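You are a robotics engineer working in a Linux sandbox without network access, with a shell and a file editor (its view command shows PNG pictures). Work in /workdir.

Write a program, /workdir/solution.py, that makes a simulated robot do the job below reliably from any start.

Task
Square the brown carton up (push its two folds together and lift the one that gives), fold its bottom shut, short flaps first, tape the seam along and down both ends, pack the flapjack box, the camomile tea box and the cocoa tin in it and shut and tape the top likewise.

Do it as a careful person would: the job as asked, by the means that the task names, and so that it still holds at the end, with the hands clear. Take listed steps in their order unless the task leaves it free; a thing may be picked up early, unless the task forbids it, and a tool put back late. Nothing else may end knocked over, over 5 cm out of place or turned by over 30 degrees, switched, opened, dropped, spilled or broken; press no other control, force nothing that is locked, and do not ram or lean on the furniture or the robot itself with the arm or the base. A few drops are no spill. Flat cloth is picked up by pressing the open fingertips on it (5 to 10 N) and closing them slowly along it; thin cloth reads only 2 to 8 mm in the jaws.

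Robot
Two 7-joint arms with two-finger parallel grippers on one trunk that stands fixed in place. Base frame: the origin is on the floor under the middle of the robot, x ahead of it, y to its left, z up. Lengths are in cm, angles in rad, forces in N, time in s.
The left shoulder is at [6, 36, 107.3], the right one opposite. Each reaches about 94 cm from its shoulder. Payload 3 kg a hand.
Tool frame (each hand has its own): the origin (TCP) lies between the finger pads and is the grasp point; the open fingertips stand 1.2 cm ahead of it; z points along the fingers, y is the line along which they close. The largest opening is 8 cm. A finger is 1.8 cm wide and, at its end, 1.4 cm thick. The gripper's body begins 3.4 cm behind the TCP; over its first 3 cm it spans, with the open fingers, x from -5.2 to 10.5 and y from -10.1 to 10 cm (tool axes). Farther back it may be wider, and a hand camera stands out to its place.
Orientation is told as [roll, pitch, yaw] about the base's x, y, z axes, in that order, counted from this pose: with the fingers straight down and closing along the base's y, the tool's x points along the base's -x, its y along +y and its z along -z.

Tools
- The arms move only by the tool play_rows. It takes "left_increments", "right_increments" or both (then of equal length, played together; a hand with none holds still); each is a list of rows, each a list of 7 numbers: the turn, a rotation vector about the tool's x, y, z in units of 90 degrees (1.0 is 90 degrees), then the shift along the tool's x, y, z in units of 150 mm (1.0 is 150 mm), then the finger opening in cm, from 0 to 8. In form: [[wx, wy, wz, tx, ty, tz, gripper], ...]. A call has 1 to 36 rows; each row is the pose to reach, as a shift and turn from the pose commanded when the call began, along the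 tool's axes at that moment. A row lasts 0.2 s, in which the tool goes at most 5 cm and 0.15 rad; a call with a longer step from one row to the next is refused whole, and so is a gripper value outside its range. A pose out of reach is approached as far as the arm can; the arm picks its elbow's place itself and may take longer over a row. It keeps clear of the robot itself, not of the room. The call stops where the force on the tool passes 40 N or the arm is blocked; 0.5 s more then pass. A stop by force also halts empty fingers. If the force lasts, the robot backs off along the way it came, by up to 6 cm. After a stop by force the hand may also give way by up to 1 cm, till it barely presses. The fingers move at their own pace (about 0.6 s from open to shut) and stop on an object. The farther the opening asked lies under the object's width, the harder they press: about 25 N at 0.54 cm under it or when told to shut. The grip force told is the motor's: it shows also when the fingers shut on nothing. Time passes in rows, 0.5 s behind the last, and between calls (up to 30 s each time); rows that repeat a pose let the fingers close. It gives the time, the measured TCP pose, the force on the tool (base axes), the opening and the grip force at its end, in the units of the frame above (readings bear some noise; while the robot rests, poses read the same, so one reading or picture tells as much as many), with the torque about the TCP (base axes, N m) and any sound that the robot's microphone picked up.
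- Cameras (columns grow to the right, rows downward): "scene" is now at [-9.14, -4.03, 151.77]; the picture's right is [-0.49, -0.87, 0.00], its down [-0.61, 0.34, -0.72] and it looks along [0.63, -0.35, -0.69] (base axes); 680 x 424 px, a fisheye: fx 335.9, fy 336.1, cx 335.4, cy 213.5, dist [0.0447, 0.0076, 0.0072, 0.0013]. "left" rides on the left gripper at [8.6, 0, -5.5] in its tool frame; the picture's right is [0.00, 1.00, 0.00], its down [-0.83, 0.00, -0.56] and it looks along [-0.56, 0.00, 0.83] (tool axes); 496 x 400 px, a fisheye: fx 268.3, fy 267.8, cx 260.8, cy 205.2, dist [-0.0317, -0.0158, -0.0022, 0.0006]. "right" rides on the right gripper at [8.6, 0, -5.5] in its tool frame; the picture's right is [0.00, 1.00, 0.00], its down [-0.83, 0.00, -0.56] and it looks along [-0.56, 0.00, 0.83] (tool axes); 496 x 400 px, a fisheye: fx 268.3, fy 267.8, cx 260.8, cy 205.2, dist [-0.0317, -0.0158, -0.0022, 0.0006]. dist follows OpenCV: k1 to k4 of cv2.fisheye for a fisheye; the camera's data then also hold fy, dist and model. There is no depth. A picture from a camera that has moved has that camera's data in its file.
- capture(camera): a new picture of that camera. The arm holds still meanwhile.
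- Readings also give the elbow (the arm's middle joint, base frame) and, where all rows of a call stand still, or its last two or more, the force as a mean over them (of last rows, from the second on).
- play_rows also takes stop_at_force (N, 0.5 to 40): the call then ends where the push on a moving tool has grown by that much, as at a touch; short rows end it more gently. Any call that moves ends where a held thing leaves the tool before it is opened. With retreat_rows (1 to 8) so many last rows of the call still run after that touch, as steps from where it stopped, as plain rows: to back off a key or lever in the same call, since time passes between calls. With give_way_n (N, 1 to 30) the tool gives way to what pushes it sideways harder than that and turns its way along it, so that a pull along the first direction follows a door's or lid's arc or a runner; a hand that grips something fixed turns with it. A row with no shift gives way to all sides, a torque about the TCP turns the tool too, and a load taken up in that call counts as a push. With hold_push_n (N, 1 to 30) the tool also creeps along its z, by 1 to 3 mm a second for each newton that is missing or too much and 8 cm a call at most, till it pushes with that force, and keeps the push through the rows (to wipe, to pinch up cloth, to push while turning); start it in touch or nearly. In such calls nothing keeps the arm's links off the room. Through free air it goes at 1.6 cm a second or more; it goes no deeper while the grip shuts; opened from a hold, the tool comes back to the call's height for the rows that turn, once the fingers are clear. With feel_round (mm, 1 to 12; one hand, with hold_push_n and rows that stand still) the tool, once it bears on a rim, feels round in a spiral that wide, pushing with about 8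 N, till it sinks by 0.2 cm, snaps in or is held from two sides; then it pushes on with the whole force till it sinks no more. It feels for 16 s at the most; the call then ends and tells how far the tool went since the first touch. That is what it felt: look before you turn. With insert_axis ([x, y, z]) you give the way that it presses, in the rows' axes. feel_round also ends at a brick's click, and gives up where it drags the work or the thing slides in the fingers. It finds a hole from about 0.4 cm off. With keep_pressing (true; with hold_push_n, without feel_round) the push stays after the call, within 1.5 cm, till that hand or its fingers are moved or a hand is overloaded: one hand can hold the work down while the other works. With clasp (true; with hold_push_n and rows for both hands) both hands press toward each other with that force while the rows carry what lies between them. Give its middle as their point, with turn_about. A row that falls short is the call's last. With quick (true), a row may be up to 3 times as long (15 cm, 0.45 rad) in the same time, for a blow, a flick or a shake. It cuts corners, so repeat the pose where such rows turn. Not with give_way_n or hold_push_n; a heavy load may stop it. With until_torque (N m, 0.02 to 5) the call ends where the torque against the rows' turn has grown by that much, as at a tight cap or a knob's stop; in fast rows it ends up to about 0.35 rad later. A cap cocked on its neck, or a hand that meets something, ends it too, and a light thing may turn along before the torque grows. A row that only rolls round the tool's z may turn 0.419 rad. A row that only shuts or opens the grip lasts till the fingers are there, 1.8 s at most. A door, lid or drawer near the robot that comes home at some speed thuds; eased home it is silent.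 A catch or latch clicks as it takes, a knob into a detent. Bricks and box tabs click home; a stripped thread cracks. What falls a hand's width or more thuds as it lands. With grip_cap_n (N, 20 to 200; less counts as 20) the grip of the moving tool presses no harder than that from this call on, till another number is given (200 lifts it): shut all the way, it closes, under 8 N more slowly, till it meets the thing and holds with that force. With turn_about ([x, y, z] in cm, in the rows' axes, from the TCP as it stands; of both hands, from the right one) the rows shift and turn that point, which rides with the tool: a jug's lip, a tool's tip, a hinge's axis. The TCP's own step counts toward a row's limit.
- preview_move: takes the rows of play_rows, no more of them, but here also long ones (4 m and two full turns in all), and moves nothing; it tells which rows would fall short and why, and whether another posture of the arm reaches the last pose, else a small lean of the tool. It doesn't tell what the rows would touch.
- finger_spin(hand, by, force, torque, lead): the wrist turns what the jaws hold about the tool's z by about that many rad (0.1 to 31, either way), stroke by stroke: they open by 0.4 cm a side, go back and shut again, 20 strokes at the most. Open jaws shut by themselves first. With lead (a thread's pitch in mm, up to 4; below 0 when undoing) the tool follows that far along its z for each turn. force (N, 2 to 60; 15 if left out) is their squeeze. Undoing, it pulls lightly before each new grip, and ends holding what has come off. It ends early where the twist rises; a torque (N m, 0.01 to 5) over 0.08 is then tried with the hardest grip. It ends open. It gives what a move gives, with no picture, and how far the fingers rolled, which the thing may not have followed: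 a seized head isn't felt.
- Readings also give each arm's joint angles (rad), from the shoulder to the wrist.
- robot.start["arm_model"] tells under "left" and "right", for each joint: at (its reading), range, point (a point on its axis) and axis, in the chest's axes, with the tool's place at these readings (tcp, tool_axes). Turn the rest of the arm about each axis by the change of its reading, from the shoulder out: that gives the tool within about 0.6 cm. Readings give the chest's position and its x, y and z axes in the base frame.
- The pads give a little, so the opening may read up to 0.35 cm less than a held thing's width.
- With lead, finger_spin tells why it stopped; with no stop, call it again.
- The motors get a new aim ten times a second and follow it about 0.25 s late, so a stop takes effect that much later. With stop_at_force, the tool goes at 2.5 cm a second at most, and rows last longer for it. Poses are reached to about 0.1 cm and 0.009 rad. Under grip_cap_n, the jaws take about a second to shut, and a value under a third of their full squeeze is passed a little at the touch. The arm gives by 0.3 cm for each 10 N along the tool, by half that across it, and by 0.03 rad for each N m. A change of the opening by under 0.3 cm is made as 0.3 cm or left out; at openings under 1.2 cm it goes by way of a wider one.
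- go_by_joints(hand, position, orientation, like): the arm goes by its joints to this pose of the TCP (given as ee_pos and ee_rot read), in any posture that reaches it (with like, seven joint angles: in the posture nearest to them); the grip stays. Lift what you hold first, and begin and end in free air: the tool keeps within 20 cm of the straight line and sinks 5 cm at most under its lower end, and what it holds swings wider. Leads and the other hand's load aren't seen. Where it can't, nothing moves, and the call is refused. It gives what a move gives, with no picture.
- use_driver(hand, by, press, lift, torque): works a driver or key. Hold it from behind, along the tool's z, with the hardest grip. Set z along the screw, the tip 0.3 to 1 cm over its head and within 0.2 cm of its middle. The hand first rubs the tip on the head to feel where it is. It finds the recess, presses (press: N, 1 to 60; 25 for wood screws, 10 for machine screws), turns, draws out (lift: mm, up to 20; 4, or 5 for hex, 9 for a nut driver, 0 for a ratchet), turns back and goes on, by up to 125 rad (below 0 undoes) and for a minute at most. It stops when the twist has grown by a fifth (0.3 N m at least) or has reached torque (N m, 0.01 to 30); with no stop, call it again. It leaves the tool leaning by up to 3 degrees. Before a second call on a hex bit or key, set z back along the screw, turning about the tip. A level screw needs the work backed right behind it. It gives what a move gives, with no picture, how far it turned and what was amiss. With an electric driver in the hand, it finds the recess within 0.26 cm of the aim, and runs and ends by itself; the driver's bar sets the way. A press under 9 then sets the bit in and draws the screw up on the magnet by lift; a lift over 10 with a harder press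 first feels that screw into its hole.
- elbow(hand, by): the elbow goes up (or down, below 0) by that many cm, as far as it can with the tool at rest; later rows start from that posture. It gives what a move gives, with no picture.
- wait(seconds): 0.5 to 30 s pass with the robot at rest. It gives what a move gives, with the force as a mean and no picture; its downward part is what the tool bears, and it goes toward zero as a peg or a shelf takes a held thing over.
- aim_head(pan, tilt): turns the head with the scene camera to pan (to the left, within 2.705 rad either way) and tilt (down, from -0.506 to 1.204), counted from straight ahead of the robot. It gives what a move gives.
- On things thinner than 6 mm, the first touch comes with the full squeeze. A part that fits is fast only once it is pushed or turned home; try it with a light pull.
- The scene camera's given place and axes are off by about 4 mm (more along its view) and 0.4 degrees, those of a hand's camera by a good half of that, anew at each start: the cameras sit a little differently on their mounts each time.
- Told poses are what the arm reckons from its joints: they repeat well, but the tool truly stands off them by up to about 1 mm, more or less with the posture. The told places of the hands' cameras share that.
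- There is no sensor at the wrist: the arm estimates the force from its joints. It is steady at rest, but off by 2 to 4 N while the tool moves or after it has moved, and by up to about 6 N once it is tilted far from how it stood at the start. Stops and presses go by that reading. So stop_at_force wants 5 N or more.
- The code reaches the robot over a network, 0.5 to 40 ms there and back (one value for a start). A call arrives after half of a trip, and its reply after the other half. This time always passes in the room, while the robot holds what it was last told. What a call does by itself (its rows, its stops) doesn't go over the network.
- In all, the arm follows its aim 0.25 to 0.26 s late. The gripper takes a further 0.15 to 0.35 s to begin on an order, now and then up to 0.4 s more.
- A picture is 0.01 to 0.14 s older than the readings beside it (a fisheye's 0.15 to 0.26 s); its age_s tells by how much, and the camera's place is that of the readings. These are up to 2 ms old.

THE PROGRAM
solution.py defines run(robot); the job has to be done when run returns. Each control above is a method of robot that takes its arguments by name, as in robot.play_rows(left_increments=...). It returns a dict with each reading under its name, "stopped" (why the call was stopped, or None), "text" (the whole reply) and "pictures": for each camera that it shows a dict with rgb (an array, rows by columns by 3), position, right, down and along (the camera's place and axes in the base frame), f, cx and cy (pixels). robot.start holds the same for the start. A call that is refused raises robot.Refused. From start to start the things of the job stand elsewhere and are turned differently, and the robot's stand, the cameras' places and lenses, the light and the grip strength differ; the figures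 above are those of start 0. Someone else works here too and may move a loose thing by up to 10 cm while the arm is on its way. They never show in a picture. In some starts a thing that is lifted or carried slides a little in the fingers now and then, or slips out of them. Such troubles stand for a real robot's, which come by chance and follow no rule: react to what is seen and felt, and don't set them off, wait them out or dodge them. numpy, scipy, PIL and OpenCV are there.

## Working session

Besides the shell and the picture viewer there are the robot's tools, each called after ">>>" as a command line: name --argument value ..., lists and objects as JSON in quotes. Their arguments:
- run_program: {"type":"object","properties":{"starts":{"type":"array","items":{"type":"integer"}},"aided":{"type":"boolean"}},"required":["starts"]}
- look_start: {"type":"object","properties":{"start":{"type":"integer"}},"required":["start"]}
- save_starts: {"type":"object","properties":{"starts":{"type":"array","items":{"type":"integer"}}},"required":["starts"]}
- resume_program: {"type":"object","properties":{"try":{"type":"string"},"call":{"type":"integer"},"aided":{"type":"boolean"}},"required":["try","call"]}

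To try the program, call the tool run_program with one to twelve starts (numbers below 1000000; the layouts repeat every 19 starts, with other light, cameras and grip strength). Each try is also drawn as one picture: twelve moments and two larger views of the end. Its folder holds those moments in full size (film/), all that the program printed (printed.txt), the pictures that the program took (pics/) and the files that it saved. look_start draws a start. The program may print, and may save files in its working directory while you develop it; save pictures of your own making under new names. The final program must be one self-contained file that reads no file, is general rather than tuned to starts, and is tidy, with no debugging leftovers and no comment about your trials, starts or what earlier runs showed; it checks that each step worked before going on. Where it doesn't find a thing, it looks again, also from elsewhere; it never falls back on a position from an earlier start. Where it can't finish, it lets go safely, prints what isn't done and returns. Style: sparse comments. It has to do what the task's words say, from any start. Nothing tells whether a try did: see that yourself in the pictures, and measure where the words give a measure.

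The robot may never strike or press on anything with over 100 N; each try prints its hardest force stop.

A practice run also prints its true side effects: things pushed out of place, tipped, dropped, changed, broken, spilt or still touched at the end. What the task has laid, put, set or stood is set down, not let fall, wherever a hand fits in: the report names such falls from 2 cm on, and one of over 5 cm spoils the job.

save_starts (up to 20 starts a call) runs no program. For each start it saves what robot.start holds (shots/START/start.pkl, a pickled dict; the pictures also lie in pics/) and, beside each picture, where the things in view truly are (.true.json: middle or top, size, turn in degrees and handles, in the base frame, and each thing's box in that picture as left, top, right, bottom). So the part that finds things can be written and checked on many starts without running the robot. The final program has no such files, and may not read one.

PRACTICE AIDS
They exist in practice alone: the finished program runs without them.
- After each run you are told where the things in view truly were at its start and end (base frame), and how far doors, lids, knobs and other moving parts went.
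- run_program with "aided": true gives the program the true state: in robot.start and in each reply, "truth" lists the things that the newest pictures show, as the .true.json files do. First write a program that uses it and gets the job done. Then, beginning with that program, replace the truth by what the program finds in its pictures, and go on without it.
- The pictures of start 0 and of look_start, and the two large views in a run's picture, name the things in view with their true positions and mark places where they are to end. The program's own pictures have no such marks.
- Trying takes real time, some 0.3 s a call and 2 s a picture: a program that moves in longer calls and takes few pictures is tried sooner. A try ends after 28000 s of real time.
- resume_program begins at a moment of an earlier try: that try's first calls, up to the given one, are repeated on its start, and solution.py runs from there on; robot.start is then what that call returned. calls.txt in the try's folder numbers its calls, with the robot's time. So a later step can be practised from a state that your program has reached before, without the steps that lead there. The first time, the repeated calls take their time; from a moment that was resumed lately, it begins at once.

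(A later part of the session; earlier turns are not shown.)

```bash
cd /workdir && ls && ls dev
```

```text
dev
pics
runs
shots
solution.py
start0
e1.py
e10.py
e11.py
e12.py
e13.py
e14.py
e15.py
e16.py
e17.py
e2.py
e3.py
e4.py
e5.py
e6.py
e7.py
e8.py
e9.py
h.py
kin.py
lib.py
off.py
tile.py
```

```bash
cd /workdir && cat dev/lib.py && cat dev/h.py
```

```text
import numpy as np
import cv2
from scipy.spatial.transform import Rotation as Rot

R0 = np.diag([-1.0, 1.0, -1.0])
X, Y, Z = np.eye(3)


def V(*a):
    return np.array(a, float)


def unit(v):
    return np.asarray(v, float) / np.linalg.norm(v)


def rot(axis, deg):
    return Rot.from_rotvec(unit(axis) * np.radians(deg)).as_matrix()


def rpy_to_mat(r):
    return Rot.from_euler('xyz', r).as_matrix() @ R0


def mat_to_rpy(R):
    return Rot.from_matrix(R @ R0.T).as_euler('xyz')


def down(yaw=0.0):
    return rot(Z, yaw) @ R0


def frame(z, x):
    z = unit(z)
    x = unit(x - z * np.dot(x, z))
    return np.column_stack([x, np.cross(z, x), z])


def angle_between(Ra, Rb):
    return np.linalg.norm(Rot.from_matrix(Ra.T @ Rb).as_rotvec())


class Arms:
    def __init__(self, robot):
        self.robot = robot
        self.last = robot.start
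        self.p, self.R, self.g = {}, {}, {}
        for h in ('left', 'right'):
            self.sync(h)
            self.g[h] = 8.0 if self.last[h + '_grip_force'] < 3 and self.width(h) > 7.8 else (0.0 if self.last[h + '_grip_force'] > 5 else self.width(h))

    def pos(self, h):
        return np.array(self.last[h + '_ee_pos'], float)

    def ori(self, h):
        return rpy_to_mat(self.last[h + '_ee_rot'])

    def force(self, h):
        return np.array(self.last[h + '_contact_force'], float)

    def width(self, h):
        return self.last[h + '_width']

    def joints(self, h):
        return np.array(self.last[h + '_joint angles'], float)

    def sync(self, h):
        self.p[h], self.R[h] = self.pos(h), self.ori(h)

    def row(self, h, p, R, g):
        w = Rot.from_matrix(self.R[h].T @ R).as_rotvec() / (np.pi / 2)
        t = self.R[h].T @ (p - self.p[h]) / 15.0
        return [float(v) for v in (*w, *t, g)]

    def play(self, paths, **kw):
        n = max(len(v) for v in paths.values())
        paths = {h: list(v) + [v[-1]] * (n - len(v)) for h, v in paths.items()}
        for i in range(0, n, 36):
            args = {h + '_increments': [self.row(h, *s) for s in v[i:i + 36]] for h, v in paths.items()}
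            self.last = self.robot.play_rows(**args, **kw)
            for h, v in paths.items():
                self.p[h], self.R[h], self.g[h] = v[i:i + 36][-1]
            if self.last['stopped']:
                for h in paths:
                    self.sync(h)
                return self.last['stopped']
            for h in paths:
                if h + ' hand out of reach' in self.last['text']:
                    print('SHORT', h, np.round(self.p[h], 1), np.round(self.pos(h), 1), round(np.degrees(angle_between(self.ori(h), self.R[h]))), [l[55:] for l in self.last['text'].split('\n') if 'out of reach' in l])
                    self.sync(h)
        return None

    def path(self, h, ways, step=4.0, turn=0.14):
        p0, Ra, g0 = self.p[h], self.R[h], self.g[h]
        out = []
        for w in ways:
            p1, Rb, g1 = (list(w) + [None, None])[:3]
            p1 = p0 if p1 is None else np.array(p1, float)
            Rb = Ra if Rb is None else Rb
            g1 = g0 if g1 is None else g1
            rv = Rot.from_matrix(Ra.T @ Rb).as_rotvec()
            n = int(max(1, np.ceil(np.linalg.norm(p1 - p0) / step), np.ceil(np.linalg.norm(rv) / turn)))
            for k in range(1, n + 1):
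                out.append((p0 + (p1 - p0) * k / n, Ra @ Rot.from_rotvec(rv * k / n).as_matrix(), g1))
            p0, Ra, g0 = p1, Rb, g1
        return out

    def move(self, h, p=None, R=None, g=None, step=4.0, turn=0.14, **kw):
        return self.play({h: self.path(h, [(p, R, g)], step, turn)}, **kw)

    def via(self, h, ways, step=4.0, turn=0.14, **kw):
        return self.play({h: self.path(h, ways, step, turn)}, **kw)

    def both(self, left, right, step=4.0, turn=0.14, **kw):
        return self.play({'left': self.path('left', left, step, turn), 'right': self.path('right', right, step, turn)}, **kw)

    def grip(self, h, g, **kw):
        return self.play({h: [(self.p[h], self.R[h], g)]}, **kw)

    def jump(self, h, p, R, like=None):
        kw = {} if like is None else {'like': [float(v) for v in like]}
        self.last = self.robot.go_by_joints(hand=h, position=[float(v) for v in p], orientation=[float(v) for v in mat_to_rpy(R)], **kw)
        self.sync(h)

    def shot(self, cam):
        self.last = {**self.last, **self.robot.capture(camera=cam)}
        return self.last['pictures'][cam]

    def say(self, tag=''):
        s = str(tag)
        for h in ('left', 'right'):
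            s += ' | %s p%s rpy%s F%s w%.2f gf%.0f' % (h[0], np.round(self.pos(h), 2).tolist(), np.round(np.degrees(self.last[h + '_ee_rot'])).tolist(), np.round(self.force(h), 1).tolist(), self.width(h), self.last[h + '_grip_force'])
        print(s, self.last['stopped'] or '')


CAM_IN_TOOL = V(8.6, 0, -5.5)
CAM_AXES = np.column_stack([V(0, 1, 0), unit(V(-0.8265, 0, -0.563)), unit(V(-0.563, 0, 0.8265))])


def look_pose(eye, target, up_hint):
    along = unit(np.array(target, float) - eye)
    dn = unit(up_hint - along * np.dot(up_hint, along))
    C = np.column_stack([np.cross(dn, along), dn, along])
    R = C @ CAM_AXES.T
    return np.array(eye, float) - R @ CAM_IN_TOOL, R


def truth(A, robot=None):
    return {t['name'].replace('brown carton ', ''): t for t in A.last.get('truth', [])}


def project(pic, P):
    d = np.asarray(P, float) - pic['position']
    x, y, z = d @ pic['right'], d @ pic['down'], d @ pic['along']
    r = np.hypot(x, y) + 1e-9
    t = np.arctan2(r, z)
    k = pic['dist']
    tc = np.minimum(t, 1.45)
    s = t * (1 + k[0] * tc ** 2 + k[1] * tc ** 4 + k[2] * tc ** 6 + k[3] * tc ** 8) / r
    return np.stack([pic['f'] * x * s + pic['cx'], pic['fy'] * y * s + pic['cy']], -1)


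def rays(pic, uv):
    uv = np.asarray(uv, float)
    x, y = (uv[..., 0] - pic['cx']) / pic['f'], (uv[..., 1] - pic['cy']) / pic['fy']
    rd = np.hypot(x, y) + 1e-9
    k, t = pic['dist'], rd
    for _ in range(8):
        t = rd / (1 + k[0] * t ** 2 + k[1] * t ** 4 + k[2] * t ** 6 + k[3] * t ** 8)
    s = np.sin(t) / rd
    return (x * s)[..., None] * pic['right'] + (y * s)[..., None] * pic['down'] + np.cos(t)[..., None] * pic['along']


def on_plane(pic, uv, point, normal=Z):
    d = rays(pic, uv)
    t = np.dot(np.asarray(point, float) - pic['position'], normal) / (d @ normal)
    return pic['position'] + d * t[..., None]


def rectify(pic, origin, a, b, size_a, size_b, res):
    i, j = np.meshgrid(np.arange(0, size_a, res), np.arange(0, size_b, res))
    uv = project(pic, origin + i[..., None] * a + j[..., None] * b).astype(np.float32)
    return cv2.remap(pic['rgb'], uv[..., 0], uv[..., 1], cv2.INTER_LINEAR)


def state(A, tag='', cam='scene'):
    A.shot(cam)
    T = truth(A)
    s = ' '.join('%s=%.0f' % (''.join(w[0] for w in k.split()), t['now']) for k, t in sorted(T.items()) if 'now' in t and (abs(t['now']) > 1 and k != 'back wall' or k == 'back wall' and 'left wall' not in T))
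    c = T.get('brown carton')
    print(tag, s, (c['centre'], c['yaw'], c['tilt']) if c else '', 'FL', np.round(A.force('left'), 1), 'FR', np.round(A.force('right'), 1))
    return T
def tool(out, tilt, cam_out=False):
    t=np.radians(tilt)
    return frame(-Z*np.cos(t)-out*np.sin(t), out if cam_out else -out)
def edge(R, out):
    s = -np.sign(R[:,0]@out)
    return R@V(0.9*s,0,1.2)
def cs(d): return np.cos(np.radians(d)), np.sin(np.radians(d))
def carry(A,p,yaw,tilt,q,yaw2):
    R=down(yaw)@rot(Y,-tilt); R2=down(yaw2)@rot(Y,-tilt)
    A.via('left',[(V(p[0],p[1],92),R,8.0),(p,)],step=3); A.grip('left',0.0)
    A.via('left',[(p+Z*10,),(V(q[0],q[1],p[2]+10),R2),(V(q[0],q[1],p[2]+0.1),)],step=3); A.grip('left',8.0)
    A.move('left',V(q[0],q[1],92))
def square(A,c,a):
    tl, zl, tr, zr = (9,74.38,15,74.87)
    RL, RR = tool(-a, tl), tool(a, tr)
    pl = c-11.3*a+Z*(zl-74)-edge(RL,-a); pr = c+26.3*a+Z*(zr-74)-edge(RR,a)
    A.both([(pl+Z*10, RL, 4.0)], [(pr+Z*10, RR, 4.0)])
    A.both([(pl+Z*1,)], [(pr+Z*1,)], step=2)
    A.both([(pl,)], [(pr,)], step=0.5)
    A.both([(pl+a*1.4,)], [(pr-a*1.4,)], step=0.3)
    hinge = c+11*a+Z*0.35
    def pose(th, pre, tL, zL, xL, tR, r, o):
        t=np.radians(th); RL=tool(-a,tL); RR=tool(a,tR)
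        return (c-11*a+a*(pre+xL)+Z*zL-edge(RL,-a), RL), (hinge+r*(a*np.cos(t)+Z*np.sin(t))+a*(o-pre)-edge(RR,a), RR)
    for p in [(6,1.1,9,.38,0,15,15,0),(13,1.0,9,.38,0,15,15,0),(20,0.9,9,.38,0,15,15,0),(30,0.7,15,.55,0,15,15,0),(45,0.5,28,.95,0.2,15,14.8,0.2),(60,0.3,40,1.3,0.3,15,14.6,0.3),(75,0.2,47,1.5,0.0,20,14.4,0.35),(85,0.1,56,2.4,0.0,20,14.2,0.35),(92,0.1,61,2.9,-0.3,20,14.1,0.35)]:
        w=pose(*p); A.both([w[0]],[w[1]],step=1.0,turn=0.06)
def carton(A,tag=''):
    t=state(A,tag)['brown carton']; return V(*t['centre'][:2],74), rot(Z,t['yaw'])@X
def pose_of(A,tag=''):
    T=state(A,tag); print('   ',{k:(t['centre'],t.get('axis')) for k,t in T.items() if 'wall' in k or k=='brown carton'})
    return T
def press_pose(M,d,half,zh,phi,R,dz,back=0,side=0):
    co,si=cs(phi); r=7.45-back
    tip=M+d*(half-r*si+0.35*co*(0.5 if phi<10 else 1))+Z*(zh-74+r*co+0.35*si-dz)+side
    low=max((-(R@V(x,0,1.2))[2],x) for x in (-0.9,0.9))[1]
    return tip-R@V(low,0,1.2),R
def standing(A,tag=''):
    T=state(A,tag)
    W={k:V(*T[k]['centre'][:2],74) for k in ('left wall','right wall','back wall','brown carton') if k in T}
    f=T['brown carton']; a=rot(Z,f['yaw'])@X
    if 'back wall' in W: M=(W['back wall']+W['brown carton'])/2
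    print('   M',M,'yaw',f['yaw'])
    return M,a
def face_pose(M,d,half,zh,phi,r,R,side=0,dz=0.0):
    # closed fingertips, y along d; contact r from the hinge at the finger edge that touches first
    co,si=cs(phi)
    P=M+d*(half-r*si+0.35*co)+Z*(zh-74+r*co+0.35*si-dz)+side
    P=P+d*1.4*np.clip((90-phi)/5,-1,1)
    low=max((-(R@V(x,0,1.2))[2],x) for x in (-0.9,0.9))[1]
    return P-R@V(low,0,1.2),R
def long_pose(M,d,phi,lean,dz,r=7.45,side=0,zh=92.65,half=7.5):
    # end face of the closed fingertips on a long flap's top edge; from 60 deg on its lower edge on the face
    co,si=cs(phi); R=tool(d,lean,True)
    P=M+d*(half-r*si+0.35*co)+Z*(zh-74+r*co+0.35*si-dz)+side
    x=0.9*np.clip((phi+lean-75)/15,0,1)
    return P-R@V(x,0,1.2),R
ROLLER = V(-18.2,-3.6,0)
def gun_pose(P, zdir, lean):
    R = frame(zdir, Z); R = rot(zdir, -lean) @ R
    return P - R @ ROLLER, R
def show(A, tag, cam='scene'):
    s='%s FR%s FL%s T%s w%.2f'%(tag,np.round(A.force('right'),1),np.round(A.force('left'),1),np.round(A.ori('right').T@np.array(A.last['right_torque']),2),A.width('right')); snd=[l for l in A.last['text'].split('\n') if 'sound' in l or 'hear' in l]; A.shot(cam)
    T=truth(A); t=T.get('red tape gun')
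    if t:
        Rt=A.ori('right'); p=A.pos('right')
        c=Rt.T@(V(*t['centre'])-p); h=Rt.T@(V(*t['handles'][0])-p); d=c-h
        s+=' c%s piv %.1f tw %.1f'%(np.round(c,1),np.degrees(np.arctan2(d[2],-d[0])),np.degrees(np.arctan2(d[1],-d[0])))
    s+=' '+' '.join('%s=%.0f' % (''.join(w[0] for w in k.split()), t['now']) for k, t in sorted(T.items()) if 'now' in t and ('front' in k or 'back' in k) and 'flap' in k)
    c=T.get('brown carton')
    print(s,(c['centre'],c['yaw']) if c else '',[(k,v) for k,v in T.items() if 'tape' in k and 'gun' not in k] or '', snd or '')
def gun_lift(g,yaw,th,yaw2=None):
    R=down(yaw if yaw2 is None else yaw2)@rot(Y,th)
    co,si=cs(th)
    return V(g[0],g[1],74+19.4*si+2.9*co+(0.3 if th else 0)),R
BETA=14
def gp(P,t,lean,roller=ROLLER):
    p,R=gun_pose(P,t,lean); return P-R@roller,R@rot(Y,BETA)
def roller_at(A): return A.pos('right')+A.ori('right')@rot(Y,-BETA)@ROLLER
def heard(A):
    snd=' '.join(l[7:] for l in A.last['text'].split('\n') if 'heard' in l)
    return 'r'*snd.count('rip')+'S'*snd.count('snap')
```

```bash
cd /workdir && for f in 4 5 6 7 8; do echo "#### e$f"; cat dev/e$f.py; done
```

```text
#### e4
def tool(out, tilt, cam_out=False):
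    t=np.radians(tilt)
    return frame(-Z*np.cos(t)-out*np.sin(t), out if cam_out else -out)
def edge(R, out):
    s = -np.sign(R[:,0]@out)
    return R@V(0.9*s,0,1.2)
def cs(d): return np.cos(np.radians(d)), np.sin(np.radians(d))
def carry(A,p,yaw,tilt,q,yaw2):
    R=down(yaw)@rot(Y,-tilt); R2=down(yaw2)@rot(Y,-tilt)
    A.via('left',[(V(p[0],p[1],92),R,8.0),(p,)],step=3); A.grip('left',0.0)
    A.via('left',[(p+Z*10,),(V(q[0],q[1],p[2]+10),R2),(V(q[0],q[1],p[2]+0.1),)],step=3); A.grip('left',8.0)
    A.move('left',V(q[0],q[1],92))
def square(A,c,a):
    tl, zl, tr, zr = (9,74.38,15,74.87)
    RL, RR = tool(-a, tl), tool(a, tr)
    pl = c-11.3*a+Z*(zl-74)-edge(RL,-a); pr = c+26.3*a+Z*(zr-74)-edge(RR,a)
    A.both([(pl+Z*10, RL, 4.0)], [(pr+Z*10, RR, 4.0)])
    A.both([(pl+Z*1,)], [(pr+Z*1,)], step=2)
    A.both([(pl,)], [(pr,)], step=0.5)
    A.both([(pl+a*1.4,)], [(pr-a*1.4,)], step=0.3)
    hinge = c+11*a+Z*0.35
    def pose(th, pre, tL, zL, xL, tR, r, o):
        t=np.radians(th); RL=tool(-a,tL); RR=tool(a,tR)
        return (c-11*a+a*(pre+xL)+Z*zL-edge(RL,-a), RL), (hinge+r*(a*np.cos(t)+Z*np.sin(t))+a*(o-pre)-edge(RR,a), RR)
    for p in [(6,1.1,9,.38,0,15,15,0),(13,1.0,9,.38,0,15,15,0),(20,0.9,9,.38,0,15,15,0),(30,0.7,15,.55,0,15,15,0),(45,0.5,28,.95,0.2,15,14.8,0.2),(60,0.3,40,1.3,0.3,15,14.6,0.3),(75,0.2,47,1.5,0.0,20,14.4,0.35),(85,0.1,56,2.4,0.0,20,14.2,0.35),(92,0.1,61,2.9,-0.3,20,14.1,0.35)]:
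        w=pose(*p); A.both([w[0]],[w[1]],step=1.0,turn=0.06)
def carton(A,tag=''):
    t=state(A,tag)['brown carton']; return V(*t['centre'][:2],74), rot(Z,t['yaw'])@X
def run(robot):
    A = Arms(robot)
    robot.aim_head(pan=-0.15, tilt=0.72)
    carry(A,V(60.6,16.3,78),0,0,(56,37),0)
    carry(A,V(71.8,6.3,77),-28,0,(71,37),0)
    carry(A,V(86.4,13.5,77.5)-rot(Z,28)@X*1.5,28,25,(85,37),0)
    c = V(66.6,-15.1,74); a = rot(Z,-87)@X
    m = c+7.5*a
    A.both([(V(55,25,105),down(0))], [(m+Z*10, down(3), 8.0)])
    A.move('right', m+Z*3)
    A.move('right', m+Z*2.15, step=0.3)
    A.move('right', V(66,-17.5,76.15), down(0), step=1.5)
    A.move('right', V(60,-45,100))
    c,a=carton(A,'flat'); b=np.cross(Z,a)
    square(A,c,a)
    A.move('left', A.p['left']-a*3+Z*5); c,a=carton(A,'left off'); b=np.cross(Z,a)
    yaw=np.degrees(np.arctan2(b[1],b[0]))
    p=c-7*a+Z*(15.35+1.2)
    A.via('left',[(c-20*a+Z*22,),(p+Z*4-a*5,down(yaw),6.0),(p+Z*1,)]); 
    A.move('left',p-Z*0.6,step=0.4); state(A,'pressed')
    A.move('right',A.p['right']+Z*3+a*3,step=1); state(A,'right off')
    h = c+10.65*a-5.2*b+Z*8
    def fp(phi, r, yaw):
        co,si=cs(phi); d = -b*co-a*si; n = a*co-b*si
        z = -a*cs(yaw)[0]+b*cs(yaw)[1]
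        return h+d*r+n*(0.35+1.4*abs(np.sin(np.radians(phi-yaw))))-z*1.2, frame(z, Z), 0.0
    p,R,g = fp(-15,5.5,0)
    A.via('right',[(c+25*a+Z*22,),(p+Z*12+a*4, R, 0.0),(p,)]); state(A,'ready')
    for phi,r,yaw in [(10,5.5,0),(30,5.5,5),(50,5.5,10),(70,5,18),(90,4.5,25),(100,4,33),(108,3.8,40)]:
        A.move('right', *fp(phi,r,yaw), step=1.0); state(A,phi)
    A.move('left',A.p['left']+Z*3,step=0.5); state(A,'left off')
    for phi,r,yaw in [(100,4,33),(90,4.5,25),(70,5,18),(50,5.5,10),(20,5.5,5)]:
        A.move('right', *fp(phi,r,yaw), step=1.0); state(A,phi)
#### e5
def run(robot):
    A = Arms(robot)
    A.move('left',V(55,25,108),down(0),8.0)
    c,a=carton(A); b=np.cross(Z,a)
    C0=np.column_stack([a,b,Z]); m0=c+Z*7.7
    loc=V(8.8,-11.5,7.85); Rl=frame(V(-1,1,0),V(-1,-1,0))
    p,R=m0+C0@loc,C0@Rl
    A.via('right',[(A.p['right']+a*6-b*3,),(p-R[:,2]*6,R,3.0)])
    A.move('right',p,step=1); A.say('in'); A.grip('right',0.0); A.say('pinched'); state(A)
    C1=np.column_stack([-Y,-Z,X]); m1=V(66,-10,87.05)
    rv=Rot.from_matrix(C1@C0.T).as_rotvec()
    ways=[(p+Z*4,)]
    for t in np.linspace(0,1,7)[1:]:
        C=Rot.from_rotvec(rv*t).as_matrix()@C0; m=m0+(m1-m0)*t+Z*(3+6*np.sin(np.pi*t))
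        ways.append((m+C@loc,C@Rl))
    A.via('right',ways,step=2,turn=0.08); A.say('hang'); pose_of(A)
    A.move('right',m1+C1@loc,step=0.5); A.say('down'); pose_of(A)
    A.grip('right',3.0); pose_of(A,'open')
    A.move('right',A.p['right']-A.R['right'][:,2]*6)
    A.move('right',V(55,-40,112),down(0)); pose_of(A,'clear')
#### e6
def run(robot):
    A = Arms(robot)
    M0=V(66.15,-10.3,74); M=V(62,-3,74)
    p=V(58.5,-9.8,98.9)
    A.via('right',[(p+Z*6,down(-90),3.0),(p,)],step=3); A.grip('right',0.0)
    A.via('right',[(M0+(M-M0)*t+rot(Z,65*t)@(p-M0)+Z*0.3,down(-90+65*t)) for t in np.linspace(0,1,7)]+[(M+rot(Z,65)@(p-M0),)],step=2,turn=0.1)
    A.grip('right',3.0); A.via('right',[(A.p['right']+Z*6,),(V(55,-40,112),)]); M,s=standing(A,'turned')
    yaw=np.degrees(np.arctan2(s[1],s[0]))
    R=down(yaw-90)@rot(Y,10); print(R@X)
    A.via('left',[(press_pose(M,-s,11,92.3,0,R,-4)[0],R,0.0),press_pose(M,-s,11,92.3,0,R,-0.5)])
    for phi,dz,back in [(0,0.4,0),(8,0.5,0),(16,0.5,0),(25,0.4,0),(40,0.3,0),(60,0.2,0.3),(80,0.2,0.8),(92,0.2,1)]:
        A.move('left',*press_pose(M,-s,11,92.3,phi,R,dz,back),step=0.5); state(A,phi)
    for phi in (85,75,60,45,30):
        A.move('left',*press_pose(M,-s,11,92.3,phi,R,0,1),step=0.5); state(A,phi)
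    A.move('left',A.p['left']+Z*6); standing(A)
#### e7
def run(robot):
    A = Arms(robot)
    M,s=standing(A); t=np.cross(Z,s); M=M-s*0.0
    yaw=np.degrees(np.arctan2(s[1],s[0]))
    R=down(yaw-90)@rot(Y,23)
    for d in (-s,s):
        f=lambda phi,r,dz=0: face_pose(M,d,11,92.3,phi,r,R,t*0.7,dz)
        A.via('left',[(f(35,6.5)[0]+Z*4,R,0.0),f(35,6.5)])
        for phi,r,dz in [(60,6,0),(80,5,0.1),(95,4,0.2),(110,3.3,0.3),(122,3,0.4)]:
            A.move('left',*f(phi,r,dz),step=0.7); state(A,phi)
        robot.wait(seconds=3)
        for phi,r in [(100,4),(80,5),(60,6),(40,6.5)]:
            A.move('left',*f(phi,r),step=1); state(A,phi)
        A.move('left',A.p['left']+Z*4)
    standing(A); robot.wait(seconds=10); state(A,'later')
#### e8
def run(robot):
    A = Arms(robot)
    M=V(61.2,-2.75,74); s=rot(Z,-30)@X; t=np.cross(Z,s)
    p=M+t*3.2+Z*(92.3+0.35+1.2-74)
    for dz in (-1,-1.8,-2.6):
        A.move('left',p+Z*dz,step=0.5); state(A,dz)
    f=lambda phi,dz,r=7.45: long_pose(M,-t,phi,25,dz,r,-s*4)
    q,Rr=f(0,-0.6)
    A.via('right',[(q-t*5+Z*6,Rr,0.0),(q,)])
    for phi,dz in ((0,0.4),(7,0.5),(14,0.55),(22,0.5),(32,0.45),(42,0.4)):
        A.move('right',*f(phi,dz),step=0.5); state(A,phi)
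    A.move('left',p+Z*2,step=0.5); state(A,'left up')
    A.via('left',[(p+Z*10,),(p+Z*13+t*10,)]); state(A,'left up')
    for phi,r in ((60,7.2),(75,6.5),(90,5)):
        A.move('right',*f(phi,0.4,r),step=1); state(A,phi)
    g=lambda phi,dz,r=7.45: long_pose(M,t,phi,25,dz,r,s*0)
    q,Rl=g(0,-0.6)
    A.via('left',[(q+t*3+Z*5,Rl,0.0),(q,)])
    for phi,dz,r in ((0,0.4,7.45),(7,0.5,7.45),(14,0.55,7.45),(25,0.5,7.45),(42,0.4,7.45),(60,0.4,7.2),(75,0.4,6.5),(90,0.4,5)):
        A.move('left',*g(phi,dz,r),step=0.7); state(A,phi)
    A.both([(A.p['left']+t*4+Z*10,)],[(A.p['right']-t*4+Z*10,)],step=1); standing(A,'free')
```

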